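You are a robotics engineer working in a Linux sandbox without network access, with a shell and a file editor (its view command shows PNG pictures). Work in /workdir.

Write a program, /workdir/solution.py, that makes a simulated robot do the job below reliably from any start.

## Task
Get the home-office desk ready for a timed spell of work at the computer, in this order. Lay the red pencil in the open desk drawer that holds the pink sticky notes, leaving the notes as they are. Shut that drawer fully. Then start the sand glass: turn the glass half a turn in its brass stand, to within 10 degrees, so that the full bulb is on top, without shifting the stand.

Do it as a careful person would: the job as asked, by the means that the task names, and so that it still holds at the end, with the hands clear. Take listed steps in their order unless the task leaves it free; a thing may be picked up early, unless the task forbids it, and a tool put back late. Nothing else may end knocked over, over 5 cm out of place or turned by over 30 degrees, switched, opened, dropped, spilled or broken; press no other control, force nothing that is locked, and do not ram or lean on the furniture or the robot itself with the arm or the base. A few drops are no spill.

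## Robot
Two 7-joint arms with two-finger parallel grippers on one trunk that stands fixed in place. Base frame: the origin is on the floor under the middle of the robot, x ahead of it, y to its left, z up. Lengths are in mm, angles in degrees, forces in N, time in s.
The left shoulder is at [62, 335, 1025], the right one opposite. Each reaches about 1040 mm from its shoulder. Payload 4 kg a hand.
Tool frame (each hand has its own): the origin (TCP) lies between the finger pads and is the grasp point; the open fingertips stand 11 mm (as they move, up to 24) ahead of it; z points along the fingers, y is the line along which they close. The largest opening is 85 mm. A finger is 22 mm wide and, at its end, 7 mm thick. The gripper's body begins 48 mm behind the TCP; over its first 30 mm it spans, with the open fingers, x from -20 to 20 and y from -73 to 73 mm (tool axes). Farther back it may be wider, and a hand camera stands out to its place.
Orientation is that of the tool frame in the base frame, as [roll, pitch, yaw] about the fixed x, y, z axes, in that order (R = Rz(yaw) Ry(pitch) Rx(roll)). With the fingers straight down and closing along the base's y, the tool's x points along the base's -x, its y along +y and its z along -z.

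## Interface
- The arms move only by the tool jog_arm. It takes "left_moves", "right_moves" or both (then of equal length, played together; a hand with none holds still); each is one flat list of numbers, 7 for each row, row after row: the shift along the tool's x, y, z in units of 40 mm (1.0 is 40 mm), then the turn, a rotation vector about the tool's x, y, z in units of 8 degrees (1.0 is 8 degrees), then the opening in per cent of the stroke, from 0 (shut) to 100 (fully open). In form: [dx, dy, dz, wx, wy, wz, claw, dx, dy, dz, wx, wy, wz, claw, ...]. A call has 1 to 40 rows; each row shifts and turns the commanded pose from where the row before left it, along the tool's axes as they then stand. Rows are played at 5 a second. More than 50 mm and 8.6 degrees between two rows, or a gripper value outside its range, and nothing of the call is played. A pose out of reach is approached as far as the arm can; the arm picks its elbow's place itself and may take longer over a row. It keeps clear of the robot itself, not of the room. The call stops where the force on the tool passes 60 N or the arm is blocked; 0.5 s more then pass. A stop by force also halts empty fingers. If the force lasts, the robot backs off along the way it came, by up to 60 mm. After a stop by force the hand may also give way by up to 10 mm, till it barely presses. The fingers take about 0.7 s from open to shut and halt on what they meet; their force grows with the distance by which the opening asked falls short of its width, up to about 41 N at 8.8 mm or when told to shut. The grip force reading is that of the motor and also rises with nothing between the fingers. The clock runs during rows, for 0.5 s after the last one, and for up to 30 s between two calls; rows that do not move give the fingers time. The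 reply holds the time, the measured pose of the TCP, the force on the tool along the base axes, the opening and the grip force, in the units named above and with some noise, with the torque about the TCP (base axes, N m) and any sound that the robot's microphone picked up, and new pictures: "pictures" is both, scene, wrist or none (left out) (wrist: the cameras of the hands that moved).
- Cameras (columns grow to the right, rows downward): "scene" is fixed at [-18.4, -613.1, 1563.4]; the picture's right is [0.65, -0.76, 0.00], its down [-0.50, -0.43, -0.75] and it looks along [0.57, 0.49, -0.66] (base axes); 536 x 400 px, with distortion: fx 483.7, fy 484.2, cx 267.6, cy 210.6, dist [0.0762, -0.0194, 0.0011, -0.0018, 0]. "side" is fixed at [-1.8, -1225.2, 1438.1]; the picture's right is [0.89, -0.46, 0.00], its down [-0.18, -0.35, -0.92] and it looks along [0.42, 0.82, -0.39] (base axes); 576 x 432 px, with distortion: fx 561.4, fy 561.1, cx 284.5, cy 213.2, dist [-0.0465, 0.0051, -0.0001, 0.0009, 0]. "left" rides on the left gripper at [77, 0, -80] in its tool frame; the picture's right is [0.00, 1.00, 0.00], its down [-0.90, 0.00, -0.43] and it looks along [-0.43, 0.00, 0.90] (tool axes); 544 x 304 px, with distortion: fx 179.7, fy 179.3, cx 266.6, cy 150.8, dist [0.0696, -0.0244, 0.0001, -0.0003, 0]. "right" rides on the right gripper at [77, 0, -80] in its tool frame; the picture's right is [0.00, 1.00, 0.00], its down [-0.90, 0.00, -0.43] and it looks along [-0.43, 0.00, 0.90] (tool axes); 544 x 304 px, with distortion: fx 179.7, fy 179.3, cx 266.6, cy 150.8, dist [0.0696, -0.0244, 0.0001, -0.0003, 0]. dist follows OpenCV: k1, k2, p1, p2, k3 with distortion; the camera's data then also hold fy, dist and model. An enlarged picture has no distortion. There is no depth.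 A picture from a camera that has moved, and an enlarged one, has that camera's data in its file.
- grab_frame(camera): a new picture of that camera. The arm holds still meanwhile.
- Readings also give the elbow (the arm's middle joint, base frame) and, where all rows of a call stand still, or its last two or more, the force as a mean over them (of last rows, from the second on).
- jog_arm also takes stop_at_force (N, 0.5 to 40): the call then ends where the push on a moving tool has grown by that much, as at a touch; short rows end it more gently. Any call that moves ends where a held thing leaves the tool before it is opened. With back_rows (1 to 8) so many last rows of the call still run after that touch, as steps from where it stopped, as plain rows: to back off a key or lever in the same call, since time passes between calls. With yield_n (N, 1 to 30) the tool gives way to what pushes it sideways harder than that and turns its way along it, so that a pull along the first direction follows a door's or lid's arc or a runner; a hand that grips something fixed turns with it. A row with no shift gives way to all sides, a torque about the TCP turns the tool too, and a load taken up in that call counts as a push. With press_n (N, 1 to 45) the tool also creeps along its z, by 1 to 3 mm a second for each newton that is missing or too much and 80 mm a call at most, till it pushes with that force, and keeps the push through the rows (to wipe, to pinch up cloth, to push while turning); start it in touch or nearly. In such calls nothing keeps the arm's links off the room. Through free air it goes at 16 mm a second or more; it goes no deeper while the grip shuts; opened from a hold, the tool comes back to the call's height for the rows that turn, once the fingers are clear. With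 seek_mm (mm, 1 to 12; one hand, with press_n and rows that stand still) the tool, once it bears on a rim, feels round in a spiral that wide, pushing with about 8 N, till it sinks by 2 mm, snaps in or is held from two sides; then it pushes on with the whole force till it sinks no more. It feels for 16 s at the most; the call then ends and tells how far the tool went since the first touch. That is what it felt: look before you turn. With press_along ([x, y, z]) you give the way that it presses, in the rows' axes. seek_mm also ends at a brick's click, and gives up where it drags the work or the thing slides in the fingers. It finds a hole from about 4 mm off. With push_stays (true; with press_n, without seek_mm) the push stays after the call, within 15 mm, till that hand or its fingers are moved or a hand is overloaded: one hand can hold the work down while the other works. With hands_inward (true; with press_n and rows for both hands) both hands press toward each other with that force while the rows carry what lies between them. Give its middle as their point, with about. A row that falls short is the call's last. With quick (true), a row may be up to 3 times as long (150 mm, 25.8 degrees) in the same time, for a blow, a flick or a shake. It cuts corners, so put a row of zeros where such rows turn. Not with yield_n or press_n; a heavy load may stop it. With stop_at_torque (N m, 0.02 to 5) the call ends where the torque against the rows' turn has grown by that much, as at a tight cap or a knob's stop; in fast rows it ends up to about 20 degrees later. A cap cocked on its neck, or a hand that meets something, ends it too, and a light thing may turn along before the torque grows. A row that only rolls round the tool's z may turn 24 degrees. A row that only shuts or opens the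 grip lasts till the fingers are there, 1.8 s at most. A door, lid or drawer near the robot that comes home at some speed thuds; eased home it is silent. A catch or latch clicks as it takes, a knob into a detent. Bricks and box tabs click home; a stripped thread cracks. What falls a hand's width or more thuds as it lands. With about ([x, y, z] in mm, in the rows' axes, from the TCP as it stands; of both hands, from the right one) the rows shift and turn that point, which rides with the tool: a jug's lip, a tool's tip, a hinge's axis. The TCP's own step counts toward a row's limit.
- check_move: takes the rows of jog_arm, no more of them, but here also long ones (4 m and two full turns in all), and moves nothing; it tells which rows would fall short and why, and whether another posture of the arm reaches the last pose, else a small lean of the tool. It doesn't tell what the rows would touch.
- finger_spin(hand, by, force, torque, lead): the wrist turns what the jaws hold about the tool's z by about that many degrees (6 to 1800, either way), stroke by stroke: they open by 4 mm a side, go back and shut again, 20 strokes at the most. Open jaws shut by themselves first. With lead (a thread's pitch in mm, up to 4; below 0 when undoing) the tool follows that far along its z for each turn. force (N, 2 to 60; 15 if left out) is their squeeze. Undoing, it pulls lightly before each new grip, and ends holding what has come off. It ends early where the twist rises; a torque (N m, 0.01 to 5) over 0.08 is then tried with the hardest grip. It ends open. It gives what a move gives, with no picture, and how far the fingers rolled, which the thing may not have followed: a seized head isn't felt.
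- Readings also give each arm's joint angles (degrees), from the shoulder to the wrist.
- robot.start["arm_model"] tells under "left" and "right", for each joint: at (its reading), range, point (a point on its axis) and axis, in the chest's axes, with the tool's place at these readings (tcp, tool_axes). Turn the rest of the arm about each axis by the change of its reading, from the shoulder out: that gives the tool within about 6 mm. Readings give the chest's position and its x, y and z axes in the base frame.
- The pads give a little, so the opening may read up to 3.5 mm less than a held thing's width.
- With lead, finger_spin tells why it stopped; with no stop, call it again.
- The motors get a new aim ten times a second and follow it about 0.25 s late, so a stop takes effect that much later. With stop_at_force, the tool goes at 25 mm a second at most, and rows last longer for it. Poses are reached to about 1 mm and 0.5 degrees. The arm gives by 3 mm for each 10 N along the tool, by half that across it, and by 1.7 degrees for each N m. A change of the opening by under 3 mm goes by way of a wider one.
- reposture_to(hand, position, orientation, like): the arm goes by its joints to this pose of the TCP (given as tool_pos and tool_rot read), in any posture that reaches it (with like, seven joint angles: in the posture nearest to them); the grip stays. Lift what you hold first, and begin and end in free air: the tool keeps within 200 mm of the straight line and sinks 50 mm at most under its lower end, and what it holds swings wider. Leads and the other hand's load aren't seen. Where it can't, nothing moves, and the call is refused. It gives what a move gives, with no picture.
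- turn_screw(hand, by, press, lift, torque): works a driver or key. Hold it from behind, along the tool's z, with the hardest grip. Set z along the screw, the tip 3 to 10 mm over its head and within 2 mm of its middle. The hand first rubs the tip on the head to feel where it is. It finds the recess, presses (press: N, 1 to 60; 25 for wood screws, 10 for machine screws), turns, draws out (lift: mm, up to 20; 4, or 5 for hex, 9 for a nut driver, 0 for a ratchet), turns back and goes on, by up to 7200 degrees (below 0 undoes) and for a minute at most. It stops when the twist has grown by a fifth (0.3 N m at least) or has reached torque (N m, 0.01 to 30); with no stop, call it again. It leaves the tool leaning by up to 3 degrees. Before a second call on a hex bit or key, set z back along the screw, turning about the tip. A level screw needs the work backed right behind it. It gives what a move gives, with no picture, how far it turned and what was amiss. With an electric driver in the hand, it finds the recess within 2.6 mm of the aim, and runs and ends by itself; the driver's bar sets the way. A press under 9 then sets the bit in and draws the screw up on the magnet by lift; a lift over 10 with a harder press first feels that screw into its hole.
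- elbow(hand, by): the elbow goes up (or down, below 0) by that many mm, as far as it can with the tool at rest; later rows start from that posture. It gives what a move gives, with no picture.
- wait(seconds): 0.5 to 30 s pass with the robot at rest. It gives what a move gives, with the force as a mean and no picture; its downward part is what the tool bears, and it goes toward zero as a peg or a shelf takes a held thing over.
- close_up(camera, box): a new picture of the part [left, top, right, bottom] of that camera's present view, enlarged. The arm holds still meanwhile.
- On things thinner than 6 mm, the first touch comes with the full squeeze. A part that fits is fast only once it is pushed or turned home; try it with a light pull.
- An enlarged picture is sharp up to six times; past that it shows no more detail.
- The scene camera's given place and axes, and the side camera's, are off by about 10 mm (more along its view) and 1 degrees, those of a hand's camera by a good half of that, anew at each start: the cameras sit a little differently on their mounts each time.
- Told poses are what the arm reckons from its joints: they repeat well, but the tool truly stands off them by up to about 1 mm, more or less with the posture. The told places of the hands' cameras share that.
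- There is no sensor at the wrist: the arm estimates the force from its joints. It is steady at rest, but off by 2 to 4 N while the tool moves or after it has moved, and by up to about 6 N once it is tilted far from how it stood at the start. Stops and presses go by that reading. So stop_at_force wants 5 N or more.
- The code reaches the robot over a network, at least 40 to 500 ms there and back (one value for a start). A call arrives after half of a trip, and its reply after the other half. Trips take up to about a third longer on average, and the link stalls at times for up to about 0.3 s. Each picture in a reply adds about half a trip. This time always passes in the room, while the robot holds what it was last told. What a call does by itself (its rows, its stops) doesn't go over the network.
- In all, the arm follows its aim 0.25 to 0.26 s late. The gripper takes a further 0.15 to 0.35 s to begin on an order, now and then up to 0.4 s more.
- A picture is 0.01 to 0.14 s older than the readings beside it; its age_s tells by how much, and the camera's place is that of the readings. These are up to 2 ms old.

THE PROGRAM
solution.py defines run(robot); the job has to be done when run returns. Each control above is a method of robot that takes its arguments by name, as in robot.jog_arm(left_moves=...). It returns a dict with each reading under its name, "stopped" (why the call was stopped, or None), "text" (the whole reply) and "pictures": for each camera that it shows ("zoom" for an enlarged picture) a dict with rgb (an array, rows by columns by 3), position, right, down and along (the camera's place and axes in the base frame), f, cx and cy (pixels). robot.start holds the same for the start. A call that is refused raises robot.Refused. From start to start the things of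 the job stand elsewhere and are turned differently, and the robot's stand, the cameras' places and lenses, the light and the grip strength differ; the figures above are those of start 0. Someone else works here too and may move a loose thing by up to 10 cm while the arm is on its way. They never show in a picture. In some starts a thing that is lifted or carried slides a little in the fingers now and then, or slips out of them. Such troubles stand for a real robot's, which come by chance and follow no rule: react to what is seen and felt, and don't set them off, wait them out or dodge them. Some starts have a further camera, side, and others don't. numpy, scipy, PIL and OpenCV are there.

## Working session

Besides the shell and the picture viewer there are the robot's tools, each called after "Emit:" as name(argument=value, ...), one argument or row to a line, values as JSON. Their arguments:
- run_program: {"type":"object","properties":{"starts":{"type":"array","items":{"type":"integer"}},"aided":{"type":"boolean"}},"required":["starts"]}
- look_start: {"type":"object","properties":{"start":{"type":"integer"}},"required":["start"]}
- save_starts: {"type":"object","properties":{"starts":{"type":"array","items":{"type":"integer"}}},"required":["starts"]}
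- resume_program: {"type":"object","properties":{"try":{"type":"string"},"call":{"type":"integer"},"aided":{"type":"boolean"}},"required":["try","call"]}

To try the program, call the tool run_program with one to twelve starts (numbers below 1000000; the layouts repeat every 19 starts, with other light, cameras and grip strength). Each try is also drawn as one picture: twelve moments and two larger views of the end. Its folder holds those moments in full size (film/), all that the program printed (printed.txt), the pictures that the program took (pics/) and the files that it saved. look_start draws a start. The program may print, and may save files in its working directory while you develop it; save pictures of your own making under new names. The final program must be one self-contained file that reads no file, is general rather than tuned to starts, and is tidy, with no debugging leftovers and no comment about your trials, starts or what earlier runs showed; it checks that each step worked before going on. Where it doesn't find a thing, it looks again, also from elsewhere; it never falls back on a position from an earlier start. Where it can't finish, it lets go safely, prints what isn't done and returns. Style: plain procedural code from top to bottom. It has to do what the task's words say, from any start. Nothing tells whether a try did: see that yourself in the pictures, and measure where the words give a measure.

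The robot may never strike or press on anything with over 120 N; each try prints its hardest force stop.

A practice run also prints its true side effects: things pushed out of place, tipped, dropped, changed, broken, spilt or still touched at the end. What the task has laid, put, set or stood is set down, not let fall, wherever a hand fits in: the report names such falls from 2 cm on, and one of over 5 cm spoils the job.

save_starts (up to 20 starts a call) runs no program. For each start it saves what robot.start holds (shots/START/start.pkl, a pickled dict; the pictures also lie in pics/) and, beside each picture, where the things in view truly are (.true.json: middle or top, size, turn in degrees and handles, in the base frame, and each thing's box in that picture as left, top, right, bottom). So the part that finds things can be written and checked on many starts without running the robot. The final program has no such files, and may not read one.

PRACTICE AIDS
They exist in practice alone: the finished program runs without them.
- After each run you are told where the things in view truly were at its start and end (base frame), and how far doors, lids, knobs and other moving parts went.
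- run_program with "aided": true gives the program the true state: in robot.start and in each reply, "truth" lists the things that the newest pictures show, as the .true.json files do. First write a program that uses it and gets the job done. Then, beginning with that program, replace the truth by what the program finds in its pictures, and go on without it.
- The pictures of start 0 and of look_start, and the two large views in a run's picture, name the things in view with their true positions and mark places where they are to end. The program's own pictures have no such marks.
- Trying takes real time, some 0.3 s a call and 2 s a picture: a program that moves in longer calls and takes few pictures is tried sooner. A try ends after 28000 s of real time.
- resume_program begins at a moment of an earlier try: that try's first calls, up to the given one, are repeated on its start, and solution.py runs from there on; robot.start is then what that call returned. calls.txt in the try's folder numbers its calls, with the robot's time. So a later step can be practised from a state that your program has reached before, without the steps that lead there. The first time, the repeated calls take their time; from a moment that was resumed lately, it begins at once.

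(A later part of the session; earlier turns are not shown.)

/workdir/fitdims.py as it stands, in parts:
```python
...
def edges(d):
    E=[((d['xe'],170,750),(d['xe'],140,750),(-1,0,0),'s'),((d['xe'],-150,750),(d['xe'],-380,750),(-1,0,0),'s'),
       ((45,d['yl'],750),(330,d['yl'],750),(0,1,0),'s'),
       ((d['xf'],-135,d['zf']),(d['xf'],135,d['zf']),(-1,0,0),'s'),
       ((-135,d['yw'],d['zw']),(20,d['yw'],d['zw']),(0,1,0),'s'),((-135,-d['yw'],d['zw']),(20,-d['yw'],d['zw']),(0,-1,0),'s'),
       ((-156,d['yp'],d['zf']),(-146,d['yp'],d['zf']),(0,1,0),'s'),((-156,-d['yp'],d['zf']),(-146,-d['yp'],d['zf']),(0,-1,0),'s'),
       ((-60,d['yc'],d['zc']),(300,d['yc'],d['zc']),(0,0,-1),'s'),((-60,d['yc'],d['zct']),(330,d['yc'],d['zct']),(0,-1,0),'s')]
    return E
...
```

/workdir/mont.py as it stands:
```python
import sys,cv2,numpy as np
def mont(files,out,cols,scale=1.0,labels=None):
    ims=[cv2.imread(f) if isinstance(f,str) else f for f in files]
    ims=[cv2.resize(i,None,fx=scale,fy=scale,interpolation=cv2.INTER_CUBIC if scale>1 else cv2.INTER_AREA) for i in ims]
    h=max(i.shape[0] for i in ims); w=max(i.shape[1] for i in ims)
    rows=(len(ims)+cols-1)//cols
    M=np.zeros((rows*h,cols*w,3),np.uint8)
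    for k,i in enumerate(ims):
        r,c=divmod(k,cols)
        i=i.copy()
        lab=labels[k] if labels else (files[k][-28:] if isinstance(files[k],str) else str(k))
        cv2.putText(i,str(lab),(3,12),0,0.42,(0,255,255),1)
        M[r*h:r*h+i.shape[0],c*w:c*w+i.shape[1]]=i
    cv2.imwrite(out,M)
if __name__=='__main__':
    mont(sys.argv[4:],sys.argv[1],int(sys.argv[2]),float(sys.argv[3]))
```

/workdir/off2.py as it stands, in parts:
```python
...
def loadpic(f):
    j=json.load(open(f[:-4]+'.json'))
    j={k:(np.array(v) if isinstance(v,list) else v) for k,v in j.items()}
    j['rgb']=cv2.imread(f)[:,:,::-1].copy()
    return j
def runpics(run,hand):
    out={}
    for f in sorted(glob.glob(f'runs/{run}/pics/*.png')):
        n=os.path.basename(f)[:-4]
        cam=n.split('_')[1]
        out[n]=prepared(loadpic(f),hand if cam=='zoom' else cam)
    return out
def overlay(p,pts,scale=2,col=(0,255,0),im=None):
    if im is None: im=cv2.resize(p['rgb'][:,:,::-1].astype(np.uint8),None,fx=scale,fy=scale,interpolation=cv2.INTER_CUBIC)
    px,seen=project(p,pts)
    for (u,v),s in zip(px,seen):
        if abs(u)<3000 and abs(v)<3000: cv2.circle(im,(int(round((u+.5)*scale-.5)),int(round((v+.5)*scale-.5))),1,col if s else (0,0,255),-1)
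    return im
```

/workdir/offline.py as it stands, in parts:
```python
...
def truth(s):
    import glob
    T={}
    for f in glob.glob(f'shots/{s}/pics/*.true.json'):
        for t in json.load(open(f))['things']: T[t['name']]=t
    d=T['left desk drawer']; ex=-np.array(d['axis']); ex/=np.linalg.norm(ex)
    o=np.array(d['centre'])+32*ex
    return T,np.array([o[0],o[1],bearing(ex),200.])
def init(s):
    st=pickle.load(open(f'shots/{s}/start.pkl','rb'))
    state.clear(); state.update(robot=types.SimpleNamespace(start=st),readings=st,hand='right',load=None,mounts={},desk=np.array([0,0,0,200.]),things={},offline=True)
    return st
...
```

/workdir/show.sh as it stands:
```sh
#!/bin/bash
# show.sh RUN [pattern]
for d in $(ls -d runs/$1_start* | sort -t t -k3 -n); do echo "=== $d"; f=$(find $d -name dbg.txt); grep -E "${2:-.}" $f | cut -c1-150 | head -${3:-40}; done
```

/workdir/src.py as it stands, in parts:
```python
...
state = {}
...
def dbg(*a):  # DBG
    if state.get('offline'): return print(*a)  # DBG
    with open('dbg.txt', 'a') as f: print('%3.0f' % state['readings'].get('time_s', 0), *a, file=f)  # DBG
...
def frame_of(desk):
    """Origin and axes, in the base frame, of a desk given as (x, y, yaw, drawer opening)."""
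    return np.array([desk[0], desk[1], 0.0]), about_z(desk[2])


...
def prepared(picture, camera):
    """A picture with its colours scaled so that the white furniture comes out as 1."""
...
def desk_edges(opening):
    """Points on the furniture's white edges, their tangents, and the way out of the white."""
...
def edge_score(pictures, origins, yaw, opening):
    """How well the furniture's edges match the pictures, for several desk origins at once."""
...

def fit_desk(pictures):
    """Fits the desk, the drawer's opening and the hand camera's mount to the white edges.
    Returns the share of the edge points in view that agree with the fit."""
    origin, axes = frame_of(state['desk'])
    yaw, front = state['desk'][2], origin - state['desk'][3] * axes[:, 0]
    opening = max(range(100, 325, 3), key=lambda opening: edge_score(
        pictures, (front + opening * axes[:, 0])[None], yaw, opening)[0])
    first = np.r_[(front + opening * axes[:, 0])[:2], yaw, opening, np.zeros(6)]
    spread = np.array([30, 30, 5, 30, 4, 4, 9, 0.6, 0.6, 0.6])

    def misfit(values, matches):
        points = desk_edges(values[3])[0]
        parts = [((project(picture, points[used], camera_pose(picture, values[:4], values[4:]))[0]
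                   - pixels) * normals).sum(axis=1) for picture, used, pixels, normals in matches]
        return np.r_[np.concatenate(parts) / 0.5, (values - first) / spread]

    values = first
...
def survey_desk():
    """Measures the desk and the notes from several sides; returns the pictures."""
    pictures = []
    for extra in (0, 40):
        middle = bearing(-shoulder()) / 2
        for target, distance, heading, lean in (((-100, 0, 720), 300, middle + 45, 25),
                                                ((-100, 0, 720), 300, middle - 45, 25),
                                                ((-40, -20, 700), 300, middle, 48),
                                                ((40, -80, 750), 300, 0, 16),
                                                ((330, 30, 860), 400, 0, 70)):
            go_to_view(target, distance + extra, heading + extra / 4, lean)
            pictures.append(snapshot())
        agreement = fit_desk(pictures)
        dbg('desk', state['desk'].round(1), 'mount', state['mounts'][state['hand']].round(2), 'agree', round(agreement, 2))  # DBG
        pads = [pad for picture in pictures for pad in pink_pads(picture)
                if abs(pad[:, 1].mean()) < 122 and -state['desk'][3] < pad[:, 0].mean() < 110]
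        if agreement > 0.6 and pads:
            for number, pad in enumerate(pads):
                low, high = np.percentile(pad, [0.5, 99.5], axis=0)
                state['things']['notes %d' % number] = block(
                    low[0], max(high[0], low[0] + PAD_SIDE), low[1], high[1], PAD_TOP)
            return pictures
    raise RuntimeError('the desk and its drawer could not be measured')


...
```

View /workdir/runs/012_start30/film.png

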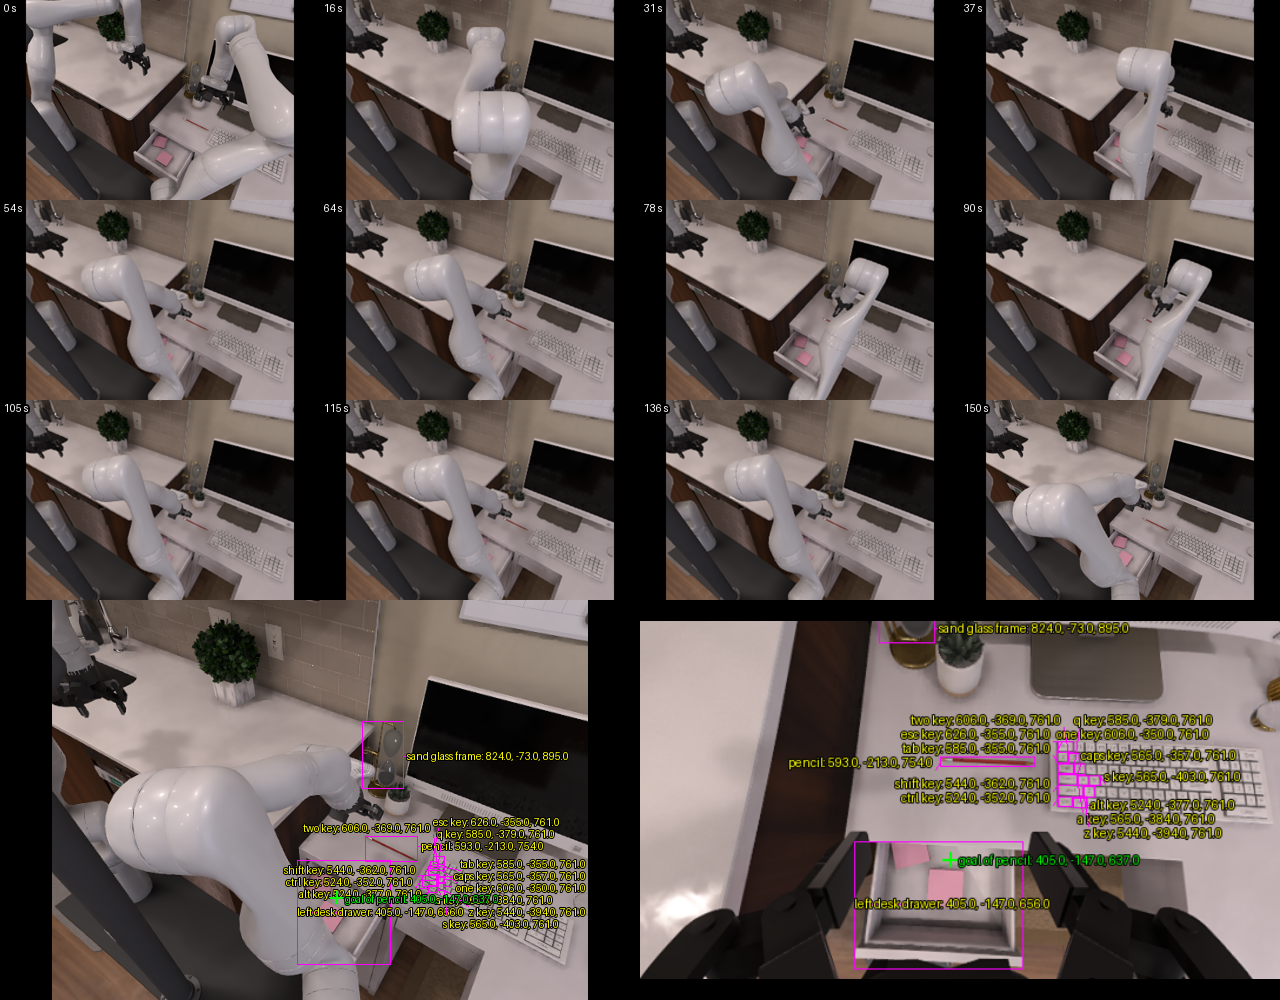

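```bash
cd /workdir && cat off2.py offline.py | head -120; cat runs/012_start30/calls.txt | head -30 | cut -c1-200; ./show.sh 012 "desk "
```

```text
from offline import *
import glob,os
from mont import mont
def loadpic(f):
    j=json.load(open(f[:-4]+'.json'))
    j={k:(np.array(v) if isinstance(v,list) else v) for k,v in j.items()}
    j['rgb']=cv2.imread(f)[:,:,::-1].copy()
    return j
def runpics(run,hand):
    out={}
    for f in sorted(glob.glob(f'runs/{run}/pics/*.png')):
        n=os.path.basename(f)[:-4]
        cam=n.split('_')[1]
        out[n]=prepared(loadpic(f),hand if cam=='zoom' else cam)
    return out
def overlay(p,pts,scale=2,col=(0,255,0),im=None):
    if im is None: im=cv2.resize(p['rgb'][:,:,::-1].astype(np.uint8),None,fx=scale,fy=scale,interpolation=cv2.INTER_CUBIC)
    px,seen=project(p,pts)
    for (u,v),s in zip(px,seen):
        if abs(u)<3000 and abs(v)<3000: cv2.circle(im,(int(round((u+.5)*scale-.5)),int(round((v+.5)*scale-.5))),1,col if s else (0,0,255),-1)
    return im
import pickle,json,sys,time,types,numpy as np
import src
from src import *
np.set_printoptions(precision=1,suppress=True,linewidth=150)
def truth(s):
    import glob
    T={}
    for f in glob.glob(f'shots/{s}/pics/*.true.json'):
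        for t in json.load(open(f))['things']: T[t['name']]=t
    d=T['left desk drawer']; ex=-np.array(d['axis']); ex/=np.linalg.norm(ex)
    o=np.array(d['centre'])+32*ex
    return T,np.array([o[0],o[1],bearing(ex),200.])
def init(s):
    st=pickle.load(open(f'shots/{s}/start.pkl','rb'))
    state.clear(); state.update(robot=types.SimpleNamespace(start=st),readings=st,hand='right',load=None,mounts={},desk=np.array([0,0,0,200.]),things={},offline=True)
    return st
if __name__=='__main__':
    for s in map(int,sys.argv[1:]):
        st=init(s); t=time.time()
        pics=[prepared(p,n) for n,p in st['pictures'].items() if n!='side']
        sc,d=guess_desk(pics); T,td=truth(s)
        print(s,[len(pink_pads(p)) for p in pics],round(sc),d-td,round(time.time()-t,1))
1 8.0 s reposture_to
2 15.8 s reposture_to
3 16.8 s jog_arm
4 16.8 s grab_frame
5 23.6 s check_move
6 26.2 s jog_arm
7 26.2 s grab_frame
8 26.4 s check_move
9 31.1 s jog_arm
10 31.2 s grab_frame
11 31.3 s check_move
12 33.7 s jog_arm
13 33.8 s grab_frame
14 33.9 s check_move
15 36.7 s jog_arm
16 36.8 s grab_frame
17 36.9 s check_move
18 39.7 s jog_arm
19 39.8 s grab_frame
20 41.0 s check_move
21 47.0 s jog_arm
22 49.2 s elbow
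23 49.2 s grab_frame
24 49.4 s check_move
25 53.6 s jog_arm
26 53.7 s grab_frame
27 53.8 s check_move
28 58.0 s jog_arm
29 58.9 s elbow
30 59.0 s grab_frame
=== runs/012_start30
 17 rough desk [ 482.3 -156.2    0.5  200. ] lead 1.81
 40 desk [ 433.6 -124.9    3.   157.3] mount [-31.39   1.95  -0.16  -0.2    1.76  -3.45] agree 0.8
=== runs/012_start31
 18 rough desk [556.8 344.   44.1 200. ] lead 2.3
 48 desk [551.  345.3  45.  198.2] mount [ 0.61 -0.04 -9.79 -0.05  0.56  0.09] agree 0.99
=== runs/012_start32
 18 rough desk [481.7 -11.8  -0.7 200. ] lead 2.35
 43 desk [488.    1.   -1.2 200.1] mount [ 0.92  0.47 -4.29 -0.85 -0.52  1.44] agree 0.99
=== runs/012_start33
 18 rough desk [488.8 102.3   0.3 200. ] lead 1.85
 47 desk [487.6 101.1  -0.7 199.1] mount [-3.83 -1.68 -4.35  0.32 -0.08  0.47] agree 0.98
=== runs/012_start34
 18 rough desk [ 540.9 -362.5   -0.   200. ] lead 1.46
 44 desk [ 535.5 -346.8    0.2  198.2] mount [  0.9   -0.73 -10.54   0.14   0.93  -0.38] agree 0.98
=== runs/012_start36
 18 rough desk [592.9 -96.2   0.8 200. ] lead 1.61
 40 desk [584.4 -96.8  -0.1 197.7] mount [-5.09  6.53 -2.93 -0.11 -0.09 -0.23] agree 0.98
=== runs/012_start37
 18 rough desk [583.  -78.7   1.7 200. ] lead 2.08
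 44 desk [584.6 -95.4   0.2 197.4] mount [-2.19  2.14 18.36 -0.12  0.1  -0.28] agree 0.98
=== runs/012_start40
 17 rough desk [488.6  -6.9  -2.7 200. ] lead 2.33
 43 desk [484.8   4.7  -0.1 198.3] mount [-1.86 10.27 -2.59  0.07 -0.37  0.11] agree 0.99
```

```bash
cd /workdir && cat > t9.py <<'E'
from off2 import *
import sys
run=sys.argv[1]; s=int(run.split('start')[1]); hand=sys.argv[2]
init(s%19); state['hand']=hand
P=runpics(run,hand)
names=[n for n in P if not n.startswith('000')][1:6]
pics=[P[n] for n in names]
T,td=truth(s%19)
print(names,td)
state['desk']=np.array([float(x) for x in sys.argv[3].split(',')])
rough=state['desk'].copy()
ims=[overlay(p,desk_edges(200)[0],1.5,(255,0,0)) for p in pics]
origin, axes = frame_of(state['desk'])
yaw, front = state['desk'][2], origin - state['desk'][3] * axes[:, 0]
print([(o,round(edge_score(pics,(front+o*axes[:,0])[None],yaw,o)[0])) for o in range(100,325,6)])
print(fit_desk(pics),state['desk'],state['mounts'])
ims=[overlay(p,desk_edges(state['desk'][3])[0],1.5,(0,255,0),im) for p,im in zip(pics,ims)]
for i,im in enumerate(ims): cv2.imwrite(f'v/o{i}.png',im)
E
python3 t9.py 012_start30 right 482.3,-156.2,0.5,200 && python3 mont.py v/a.png 2 1 v/o[0-4].png
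```

```text
['010_right', '014_right', '017_right', '021_right', '024_right'] [ 437. -147.   -0.  200.]
[(100, 15), (106, 14), (112, 16), (118, 17), (124, 19), (130, 19), (136, 22), (142, 22), (148, 24), (154, 29), (160, 31), (166, 31), (172, 24), (178, 21), (184, 20), (190, 18), (196, 18), (202, 16), (208, 13), (214, 8), (220, 12), (226, 11), (232, 19), (238, 11), (244, 5), (250, 3), (256, 5), (262, 19), (268, 1), (274, 9), (280, 8), (286, 6), (292, 6), (298, 5), (304, 5), (310, 4), (316, 3), (322, 3)]
0.8047619047619048 [ 433.5 -124.9    3.   157.3] {'right': array([-31.5,   1.9,  -0.2,  -0.2,   1.8,  -3.4])}
```

View /workdir/v/a.png

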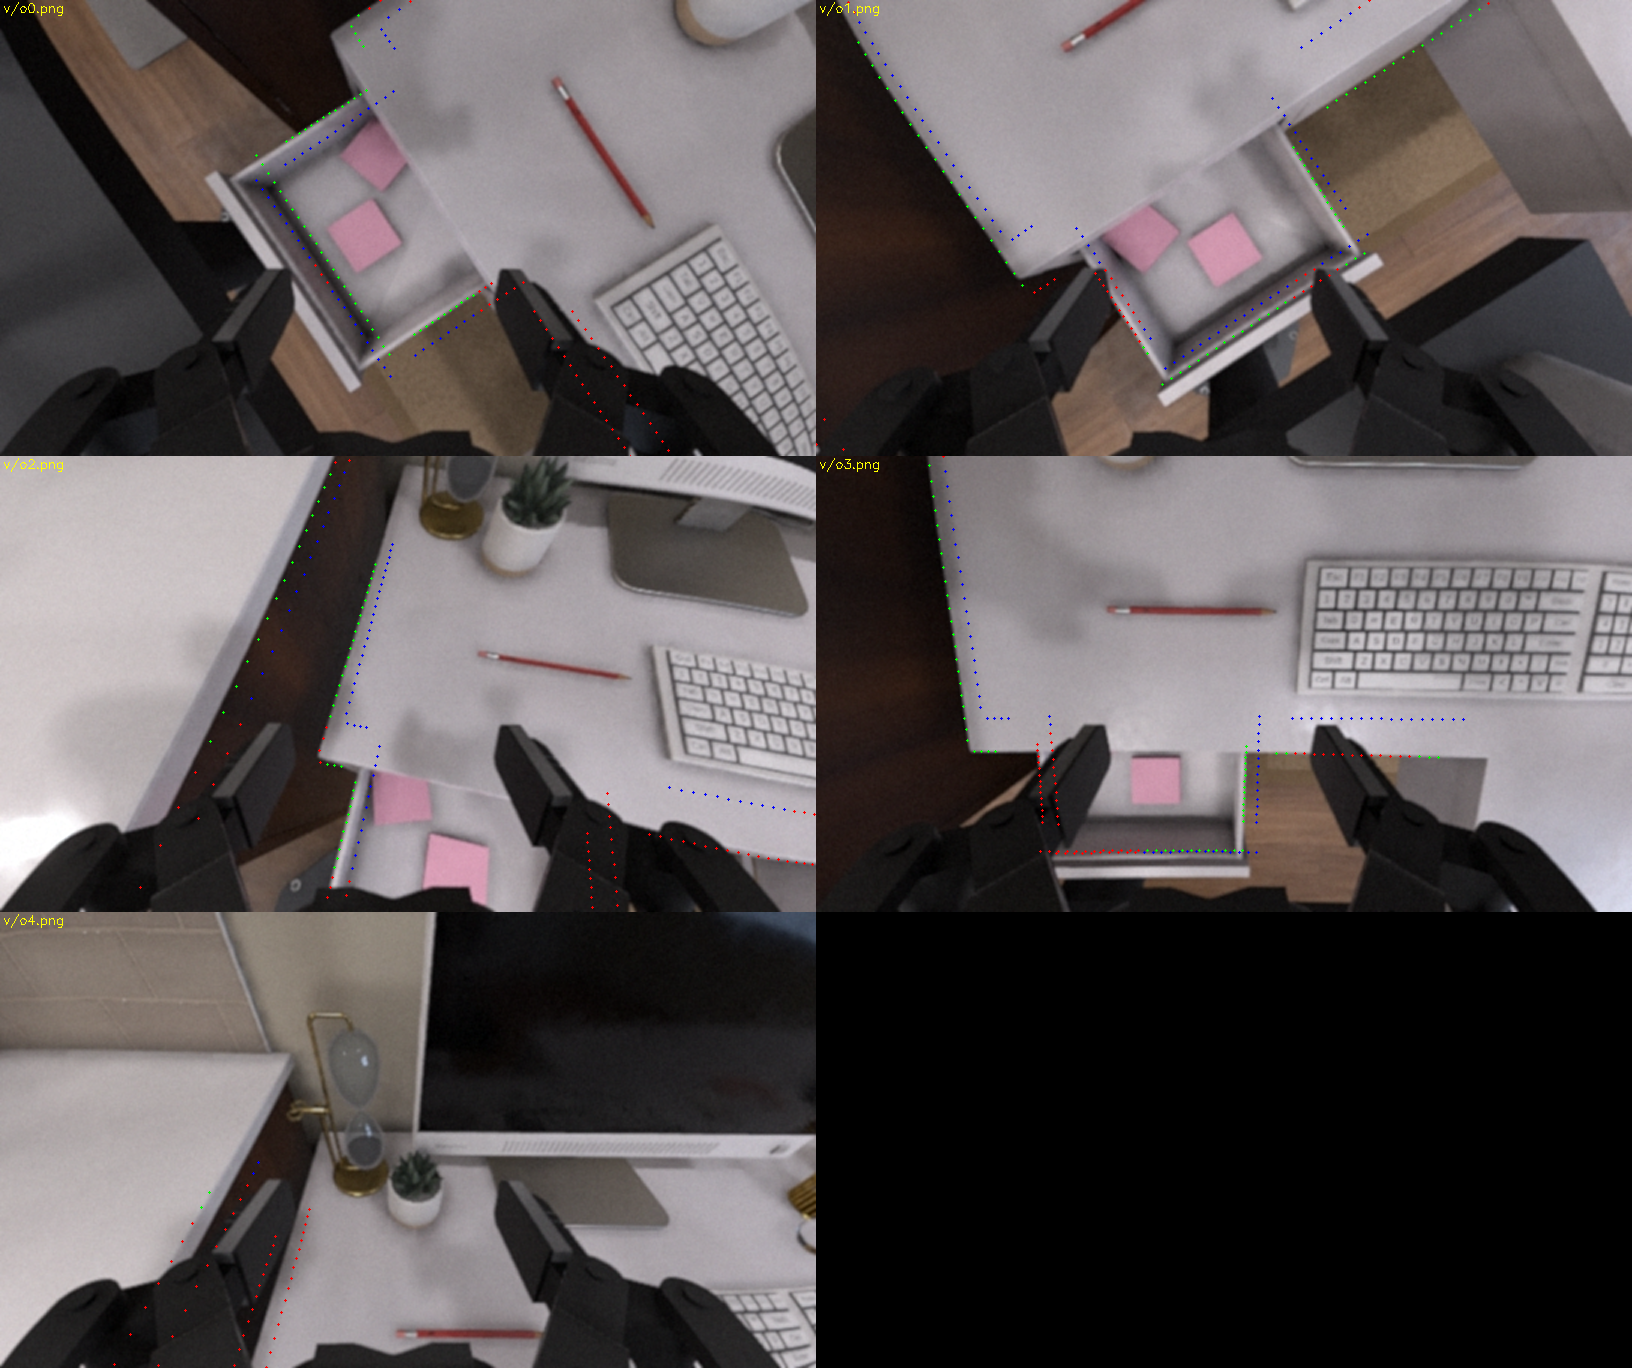

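```bash
cd /workdir && python3 - <<'E'
s=open('src.py').read()
old=s[s.index("def fit_desk(pictures):"):s.index("    spread = np.array([30, 30, 5, 30, 4, 4, 9, 0.6, 0.6, 0.6])")]
new='''def better_guess(pictures):
    """Searches round the present desk for the one that matches close pictures best."""
    x, y, yaw, opening = state['desk']
    steps = np.arange(-80, 81, 8)
    origins = np.array(list(product(x + steps, y + steps, [0])))
    yaws = yaw + np.arange(-9, 10, 3)
    scores = np.array([edge_score(pictures, origins, yaw, opening) for yaw in yaws])
    row, place = np.unravel_index(scores.argmax(), scores.shape)
    opening = max(range(100, 325, 3),
                  key=lambda opening: edge_score(pictures, origins[[place]], yaws[row], opening)[0])
    return np.array([*origins[place, :2], yaws[row], opening])


def fit_desk(pictures):
    """Fits the desk, the drawer's opening and the hand camera's mount to the white edges.
    Returns the share of the edge points in view that agree with the fit."""
    state['mounts'].clear()
    first = np.r_[better_guess(pictures), np.zeros(6)]
'''
s=s.replace(old,new)
s=s.replace("if agreement > 0.6 and pads:","if agreement > 0.88 and pads:")
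open('src.py','w').write(s)
E
cat > t10.py <<'E'
from off2 import *
import sys,re
rng=np.random.default_rng(0)
for d in sorted(glob.glob('runs/0*_start*')):
    run=os.path.basename(d)
    if int(run[:3])<int(sys.argv[1]): continue
    s=int(run.split('start')[1])
    f=glob.glob(d+'/dbg.txt')
    if not f or 'agree' not in open(f[0]).read(): continue
    fs=[os.path.basename(x)[:-4] for x in sorted(glob.glob(d+'/pics/*.png')) if not os.path.basename(x).startswith('000')]
    nr=open(f[0]).read().count('rough desk')
    names=fs[nr:nr+5]; hand=names[0].split('_')[1]
    init(s%19); state['hand']=hand
    pics=[prepared(loadpic(f'{d}/pics/{n}.png'),hand) for n in names]
    T,td=truth(s%19); res=[]
    for k in range(3):
        state['desk']=td+np.r_[rng.uniform(-60,60,2),rng.uniform(-7,7),0]
        t=time.time(); a=fit_desk(pics); res.append(np.r_[state['desk']-td,a])
    res=np.array(res)
    print(run,res[0],'spread',np.ptp(res,axis=0).max().round(1),'agree',res[:,4].min().round(2),state['mounts'][hand],round(time.time()-t,1))
E
python3 t10.py 3
```

```text
008_start0 [-2.9 -0.2 -0.2 -2.2  1. ] spread 0.0 agree 0.98 [-0.1  9.   9.1  0.   0.6  0.3] 1.2
008_start16 [-2.3 -0.6 -0.2 -2.   1. ] spread 0.1 agree 0.98 [ 2.4 -1.7 -8.3 -0.5 -0.2  0.2] 1.2
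008_start4 [-2.2 -0.7 -0.1 -1.7  1. ] spread 0.0 agree 0.98 [ 1.4  0.4 -5.2  0.1  0.4  0.2] 2.1
008_start6 [-1.9 -0.2  0.  -1.9  1. ] spread 0.1 agree 0.99 [-4.3 -0.4 -1.6  0.1 -0.2 -0.3] 1.2
009_start19 [-2.2  0.7 -0.2 -1.9  1. ] spread 0.0 agree 0.98 [-2.8  1.7 -4.4  0.   0.4  0.9] 1.2
009_start20 [ 0.1 -1.4  0.2 -0.7  1. ] spread 0.1 agree 0.99 [-3.   1.2 -7.3 -0.5  0.1 -0.1] 1.1
009_start21 [-2.2  1.6 -0.3 -1.3  1. ] spread 0.1 agree 0.99 [-0.2 -0.8 -3.   0.1  0.8  0.6] 1.2
009_start22 [-1.4 -0.2  0.  -2.1  1. ] spread 0.1 agree 0.98 [ 2.2 -3.9  6.6 -0.   0.3 -0.7] 1.1
009_start24 [-1.6 -0.5  0.1 -1.9  1. ] spread 51.9 agree 0.8 [ 4.4 -5.2 -1.7 -0.2  0.5  0.1] 1.1
009_start27 [ -2.6  -0.3  -0.4 -51.8   0.8] spread 50.1 agree 0.8 [-4.5 -2.9 -6.8  0.3 -0.3  0.5] 1.3
009_start28 [-2.1 -1.8 -0.2 -1.8  0.9] spread 0.0 agree 0.92 [ 2.   5.6 -3.9  0.7  0.2  0.6] 1.1
009_start29 [-3.3  0.3 -0.1 -2.3  0.9] spread 0.0 agree 0.93 [ 5.7 -0.4 -5.   0.5 -0.1  0. ] 1.1
012_start30 [ -2.8   2.    0.2 -61.8   0.8] spread 0.1 agree 0.8 [-1.9  5.9  0.1 -0.2  1.  -0.5] 1.2
012_start31 [-3.6 -1.4 -0.  -1.7  1. ] spread 0.1 agree 0.98 [ 0.6 -0.1 -9.8 -0.1  0.6  0.1] 2.1
012_start32 [ 1.  -2.  -1.2  0.1  1. ] spread 0.1 agree 0.99 [ 0.9  0.5 -4.3 -0.8 -0.5  1.5] 1.0
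012_start33 [ 0.6 -1.9 -0.7 -0.8  1. ] spread 0.1 agree 0.98 [-3.8 -1.8 -4.3  0.3 -0.1  0.5] 1.1
012_start34 [-1.5  0.2  0.2 -1.7  1. ] spread 0.1 agree 0.98 [  0.9  -0.8 -10.6   0.1   0.9  -0.4] 1.0
012_start36 [-2.6 -0.8 -0.1 -2.3  1. ] spread 0.0 agree 0.98 [-5.2  6.6 -2.9 -0.1 -0.1 -0.2] 1.2
012_start37 [-2.4  1.6  0.2 -2.6  1. ] spread 0.1 agree 0.98 [-2.1  2.1 18.4 -0.1  0.1 -0.3] 1.1
012_start40 [-2.2  1.7 -0.  -1.8  1. ] spread 0.0 agree 0.99 [-1.8 10.3 -2.5  0.1 -0.4  0.1] 1.1
```

```bash
cd /workdir && cat > t11.py <<'E'
from off2 import *
import sys,re
for d in sorted(glob.glob('runs/0*_start*')):
    run=os.path.basename(d)
    s=int(run.split('start')[1])
    f=glob.glob(d+'/dbg.txt')
    if not f or 'agree' not in open(f[0]).read(): continue
    fs=[os.path.basename(x)[:-4] for x in sorted(glob.glob(d+'/pics/*.png')) if not os.path.basename(x).startswith('000')]
    nr=open(f[0]).read().count('rough desk')
    names=fs[nr:nr+5]; hand=names[0].split('_')[1]
    init(s%19); state['hand']=hand
    pics=[prepared(loadpic(f'{d}/pics/{n}.png'),hand) for n in names]
    T,td=truth(s%19)
    state['desk']=td+[20,-13,2,0]
    g=better_guess(pics)
    sc=np.array([edge_score(pics,np.array([[*g[:2],0]]),g[2],o)[0] for o in range(110,280,10)])
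    print(run,(g-td).round(),(sc-sc.max()).round().astype(int),round(sc.max()))
E
python3 t11.py
```

```text
008_start0 [4. 3. 2. 2.] [-43 -43 -43 -41 -22 -62 -70 -87 -67   0 -28 -59 -58 -59 -60 -65 -65] 152
008_start16 [ 4. -5. -1. -1.] [-36 -37 -45 -27 -15 -57 -75 -83 -50   0 -39 -59 -59 -58 -60 -62 -65] 175
008_start4 [ 4.  3. -1. -1.] [-42 -31 -28 -31  -8 -42 -60 -76 -63   0 -24 -47 -55 -62 -57 -64 -61] 179
008_start6 [-4. -5. -1. -4.] [-21 -24 -30 -17 -13 -54 -72 -79 -23   0 -42 -54 -62 -64 -65 -64 -64] 174
009_start19 [ 4. -5. -1. -1.] [-49 -44 -50 -48 -23 -54 -75 -89 -73   0 -30 -59 -60 -63 -66 -69 -69] 180
009_start20 [12.  3. -1.  2.] [-31 -28 -33 -30  -7 -19 -60 -75 -62   0  -9 -49 -57 -59 -60 -62 -64] 181
009_start21 [ 4.  3. -1.  2.] [-33 -20 -25 -27 -10 -41 -65 -74 -65   0 -16 -55 -62 -64 -64 -65 -62] 180
009_start22 [-4.  3. -1. -4.] [-37 -29 -39 -24 -17 -69 -61 -81 -48   0 -26 -60 -60 -60 -62 -66 -67] 167
009_start24 [ -4.   3.  -1. -58.] [-17 -20 -15   0 -16 -50 -58 -48 -15  -7 -31 -47 -50 -53 -56 -57 -56] 162
009_start27 [-4. -5. -1. -1.] [-35 -28 -35 -20  -8 -65 -61 -79 -35   0 -42 -60 -58 -57 -62 -63 -67] 163
009_start28 [ 4. -5. -1.  2.] [-41 -35 -41 -30 -12 -48 -63 -78 -71   0 -19 -58 -62 -63 -69 -67 -67] 183
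009_start29 [-4.  3. -1. -4.] [-34 -28 -37 -15  -6 -63 -66 -78 -30   0 -39 -58 -62 -67 -68 -69 -69] 182
012_start30 [  4.   3.  -1. -64.] [-20 -24  -9   0 -31 -47 -53 -52 -33 -16 -33 -42 -47 -46 -49 -52 -57] 173
012_start31 [ 4.  3. -1. -1.] [-50 -41 -45 -40 -21 -53 -75 -89 -64   0 -37 -60 -61 -67 -69 -69 -72] 181
012_start32 [ 4. -5. -1. -4.] [-24 -22 -27 -21 -17 -39 -71 -79 -24   0 -40 -56 -61 -68 -67 -66 -68] 177
012_start33 [ 4. -5. -1.  2.] [-36 -31 -31 -34  -9 -42 -60 -77 -78   0 -12 -57 -61 -65 -66 -67 -67] 182
012_start34 [ 4.  3. -1.  2.] [-41 -38 -46 -36 -24 -56 -66 -81 -33   0 -34 -53 -57 -60 -65 -65 -68] 183
012_start36 [ 4. -5. -1. -7.] [-17 -24 -26  -1 -15 -49 -62 -73 -18   0 -49 -55 -53 -52 -56 -57 -63] 164
012_start37 [-4.  3.  2.  2.] [-16 -10 -25  -5 -14 -65 -60 -71 -47   0 -25 -54 -54 -51 -55 -55 -59] 143
012_start40 [12. -5. -1.  5.] [-17  -7 -13 -14   0  -6 -37 -59 -54 -13 -13 -34 -47 -50 -52 -51 -53] 164
```

```bash
cd /workdir && python3 - <<'E'
s=open('src.py').read()
old=s[s.index("    opening = max(range(100, 325, 3),\n"):s.index("def fit_desk(pictures):")]
new='''    openings = np.arange(100, 325, 3)
    scores = np.array([edge_score(pictures, origins[[place]], yaws[row], opening)[0]
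                       for opening in openings])
    peaks = (scores == maximum_filter(scores, 15)) & (scores >= scores.max() - 28)
    opening = openings[peaks].max()     # the shadow inside the drawer makes an edge as well
    return np.array([*origins[place, :2], yaws[row], opening])


'''
s=s.replace(old,new)
open('src.py','w').write(s)
E
python3 t10.py 3
```

```text
008_start0 [-2.9 -0.2 -0.2 -2.2  1. ] spread 0.0 agree 0.98 [-0.1  9.   9.1  0.   0.6  0.3] 1.3
008_start16 [-2.3 -0.6 -0.2 -2.   1. ] spread 0.1 agree 0.98 [ 2.4 -1.7 -8.3 -0.5 -0.2  0.2] 1.2
008_start4 [-2.2 -0.7 -0.1 -1.7  1. ] spread 0.0 agree 0.98 [ 1.4  0.4 -5.2  0.1  0.4  0.2] 1.4
008_start6 [-1.9 -0.2  0.  -1.9  1. ] spread 0.1 agree 0.99 [-4.3 -0.4 -1.6  0.1 -0.2 -0.3] 1.1
009_start19 [-2.2  0.7 -0.2 -1.9  1. ] spread 0.0 agree 0.98 [-2.8  1.7 -4.4  0.   0.4  0.9] 1.3
009_start20 [ 0.1 -1.4  0.2 -0.7  1. ] spread 0.1 agree 0.99 [-3.   1.2 -7.3 -0.5  0.1 -0.1] 1.2
009_start21 [-2.2  1.6 -0.3 -1.3  1. ] spread 0.1 agree 0.99 [-0.2 -0.8 -3.   0.1  0.8  0.6] 1.2
009_start22 [-1.4 -0.2  0.  -2.1  1. ] spread 0.1 agree 0.98 [ 2.2 -3.9  6.6 -0.   0.3 -0.7] 1.5
009_start24 [-1.6 -0.5  0.1 -1.9  1. ] spread 0.1 agree 0.98 [ 5.9 -6.6 -2.1 -0.3  0.6  0.1] 1.3
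009_start27 [-2.7 -0.  -0.2 -1.6  1. ] spread 0.1 agree 0.98 [-4.5 -2.9 -6.8  0.3 -0.3  0.5] 1.0
009_start28 [-2.1 -1.8 -0.2 -1.8  0.9] spread 0.0 agree 0.92 [ 2.   5.6 -3.9  0.7  0.2  0.6] 1.3
009_start29 [-3.3  0.3 -0.1 -2.3  0.9] spread 0.0 agree 0.93 [ 5.7 -0.4 -5.   0.5 -0.1  0. ] 1.0
012_start30 [-2.9  0.7  0.  -2.3  0.9] spread 0.1 agree 0.91 [ 0.   6.3  0.  -0.1  0.9 -0.2] 1.3
012_start31 [-3.6 -1.4 -0.  -1.7  1. ] spread 0.1 agree 0.98 [ 0.6 -0.1 -9.8 -0.1  0.6  0.1] 1.8
012_start32 [ 1.  -2.  -1.2  0.1  1. ] spread 0.1 agree 0.99 [ 0.9  0.5 -4.3 -0.8 -0.5  1.5] 1.0
012_start33 [ 0.6 -1.9 -0.7 -0.8  1. ] spread 0.1 agree 0.98 [-3.8 -1.8 -4.3  0.3 -0.1  0.5] 1.1
012_start34 [-1.5  0.2  0.2 -1.7  1. ] spread 0.1 agree 0.98 [  0.9  -0.8 -10.6   0.1   0.9  -0.4] 1.4
012_start36 [-2.6 -0.8 -0.1 -2.3  1. ] spread 0.0 agree 0.98 [-5.2  6.6 -2.9 -0.1 -0.1 -0.2] 1.4
012_start37 [-2.4  1.6  0.2 -2.6  1. ] spread 0.1 agree 0.98 [-2.1  2.1 18.4 -0.1  0.1 -0.3] 1.3
012_start40 [-2.2  1.7 -0.  -1.8  1. ] spread 0.0 agree 0.99 [-1.8 10.3 -2.5  0.1 -0.4  0.1] 1.4
```

```bash
cd /workdir && python3 - <<'E'
s=open('src.py').read()
s=s.replace("    for extra in (0, 40):\n","    for extra, needed in ((0, 0.86), (40, 0.7)):\n")
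s=s.replace("if agreement > 0.88 and pads:","if agreement > needed and pads:")
open('src.py','w').write(s)
E
cat runs/012_start32/dbg.txt | cut -c1-330; ./show.sh 012 "slide|gap|laid|after"
```

```text
 18 rough desk [481.7 -11.8  -0.7 200. ] lead 2.35
 43 desk [488.    1.   -1.2 200.1] mount [ 0.92  0.47 -4.29 -0.85 -0.52  1.44] agree 0.99
 43 spot glass [364.3  36.    0.   -0.1] 0.94
 43   plant rel [[-69.0, -78.0]]
 43 pencil [178.6  29.9 754. ] base [667.2  27.2 754. ] 85.1 136 (-94, 15, 0, 0, 46.2, 663)
 52   seen: along 4.6 side 2.7 askew 0.009 length 138
 56   touch at 0.6
 56   seen: along 5.0 side 0.4 askew 0.01 length 142
 58   gap 6.7
 59   lay 102 -79 -14 room 11.8 way 12.8 (38, 0.2, 692)
 65   slide [-16. -82.]
 65   lay 102 -79 -14 room 11.8 way 12.0 (38, 0.2, 692)
 78   laid at -0.3 6.7
 83    CHECK left hand would fall short: row 2 (row 2: the arm would meet the robot's body; short by 31.0 mm and 10.0 degrees; another posture of the arm reaches the last pose)
 83    UNWIND [83.2, 47.9, 51.9, 110.7, -74.6, 34.7, 14.2]
 97 after laying [-57.17 -78.12 641.  ] 179 132
102 push 0 0 14 35
112    short by [-3.2  1.5 -1.2] [88.8, 66.4, 48.3, 117.8, 51.2, -14.6, -120.6]
112   push force [-6.7, 2.0, -3.5]
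115   reached -1.0 [-2.1, 2.1, -1.7]
123    short by [ 1.   0.9 -1.6] [66.0, 66.3, 30.0, 62.0, 64.2, 63.7, -120.1]
132 glass [365.2  40.4   1.    0.2] 0.94 base [853.9  33.8   0. ] true None None
132   plant rel [[-71.0, -81.0]]
132   stroke on_bar -6 78 (-16, 55, 24.7, 638)
160 glass [361.6  40.6   0.7  80.3] 0.68 base [850.4  34.1   0. ] true None None
160   plant rel [[-69.0, -82.0]]
160   stroke on_bulb 71 178 (-24, 55, 22.8, 538)
189 glass [365.4  41.2   1.6 177.6] 0.95 base [854.2  34.6   0. ] true None None
189   plant rel [[-72.0, -83.0]]
=== runs/012_start30
=== runs/012_start31
 82   gap 6.8
 88   slide [ 11. -12. -85.]
103   laid at -0.8 6.5
113 after laying [-78.49 -77.8  641.  ] 179 134
=== runs/012_start32
 58   gap 6.7
 65   slide [-16. -82.]
 78   laid at -0.3 6.7
 97 after laying [-57.17 -78.12 641.  ] 179 132
=== runs/012_start33
 80   gap 6.8
 85   slide [ 10. -13. -81.]
 99   laid at -0.4 6.4
109 after laying [-80.64 -79.93 641.  ] 180 133
=== runs/012_start34
 57   gap 6.4
 63   slide [-17. -84.]
 78   laid at -0.8 6.4
 86 after laying [-56.96 -77.76 641.  ] -180 115
=== runs/012_start36
 53   gap 7.5
 59   slide [-17. -78.]
 74   laid at -0.4 6.7
 83 after laying [-53.85 -76.9  641.  ] 179 135
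=== runs/012_start37
 58   gap 6.8
 64   slide [ -4. -87.]
 80   laid at -0.5 6.4
 89 after laying [-55.4  -75.06 641.  ] -180 135
=== runs/012_start40
 69   gap 6.9
 74   slide [ 12. -11. -83.]
 87   laid at -0.7 6.4
 94 after laying [-80.28 -78.42 641.  ] 180 135
```

View /workdir/runs/012_start32/film.png

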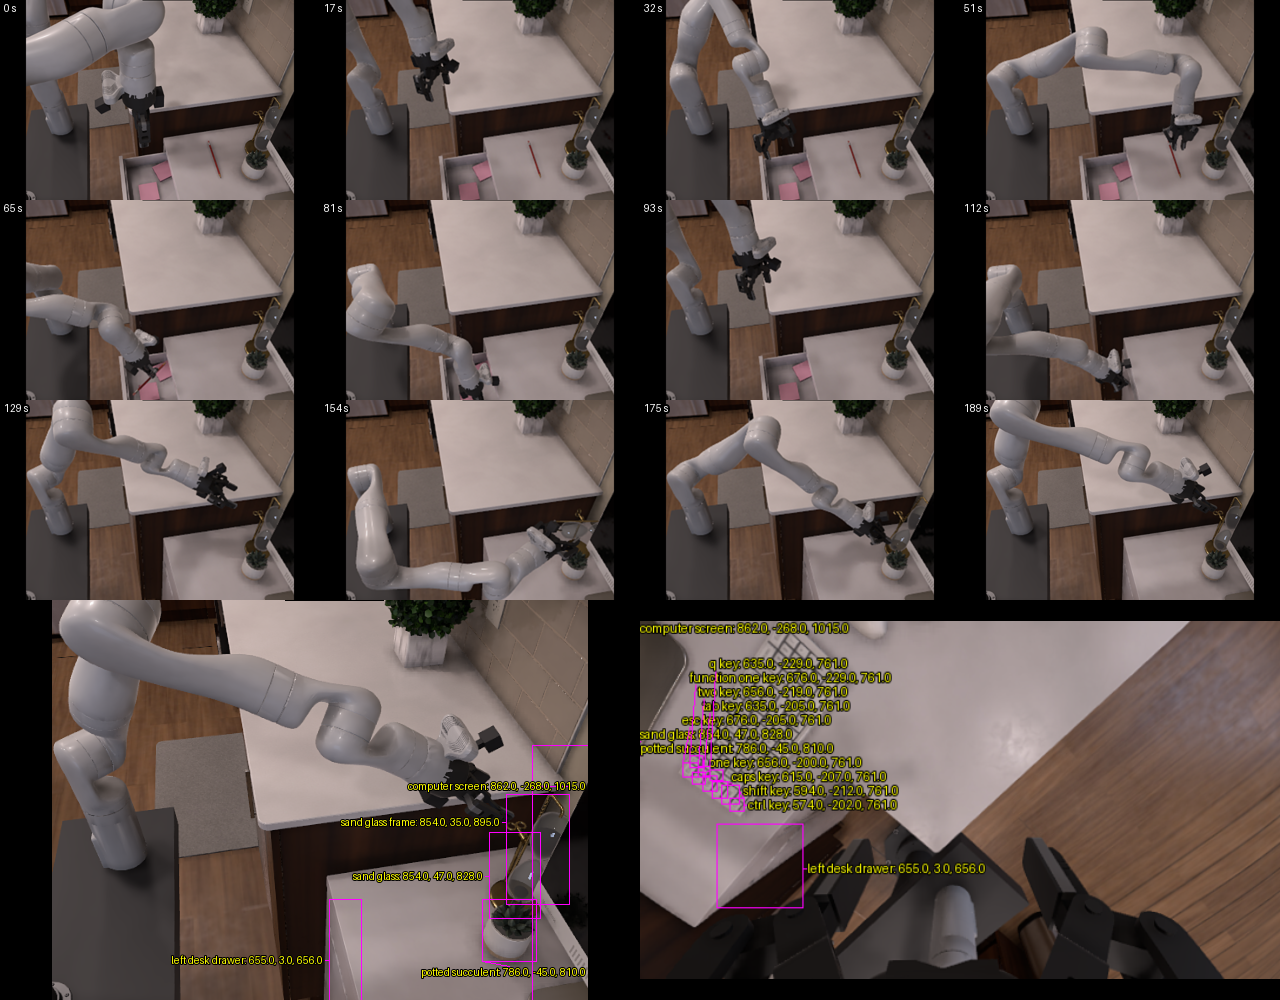

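```bash
cd /workdir && cp src.py solution.py && grep -l "STOP" runs/*/dbg.txt
```

```text
(no output)
```

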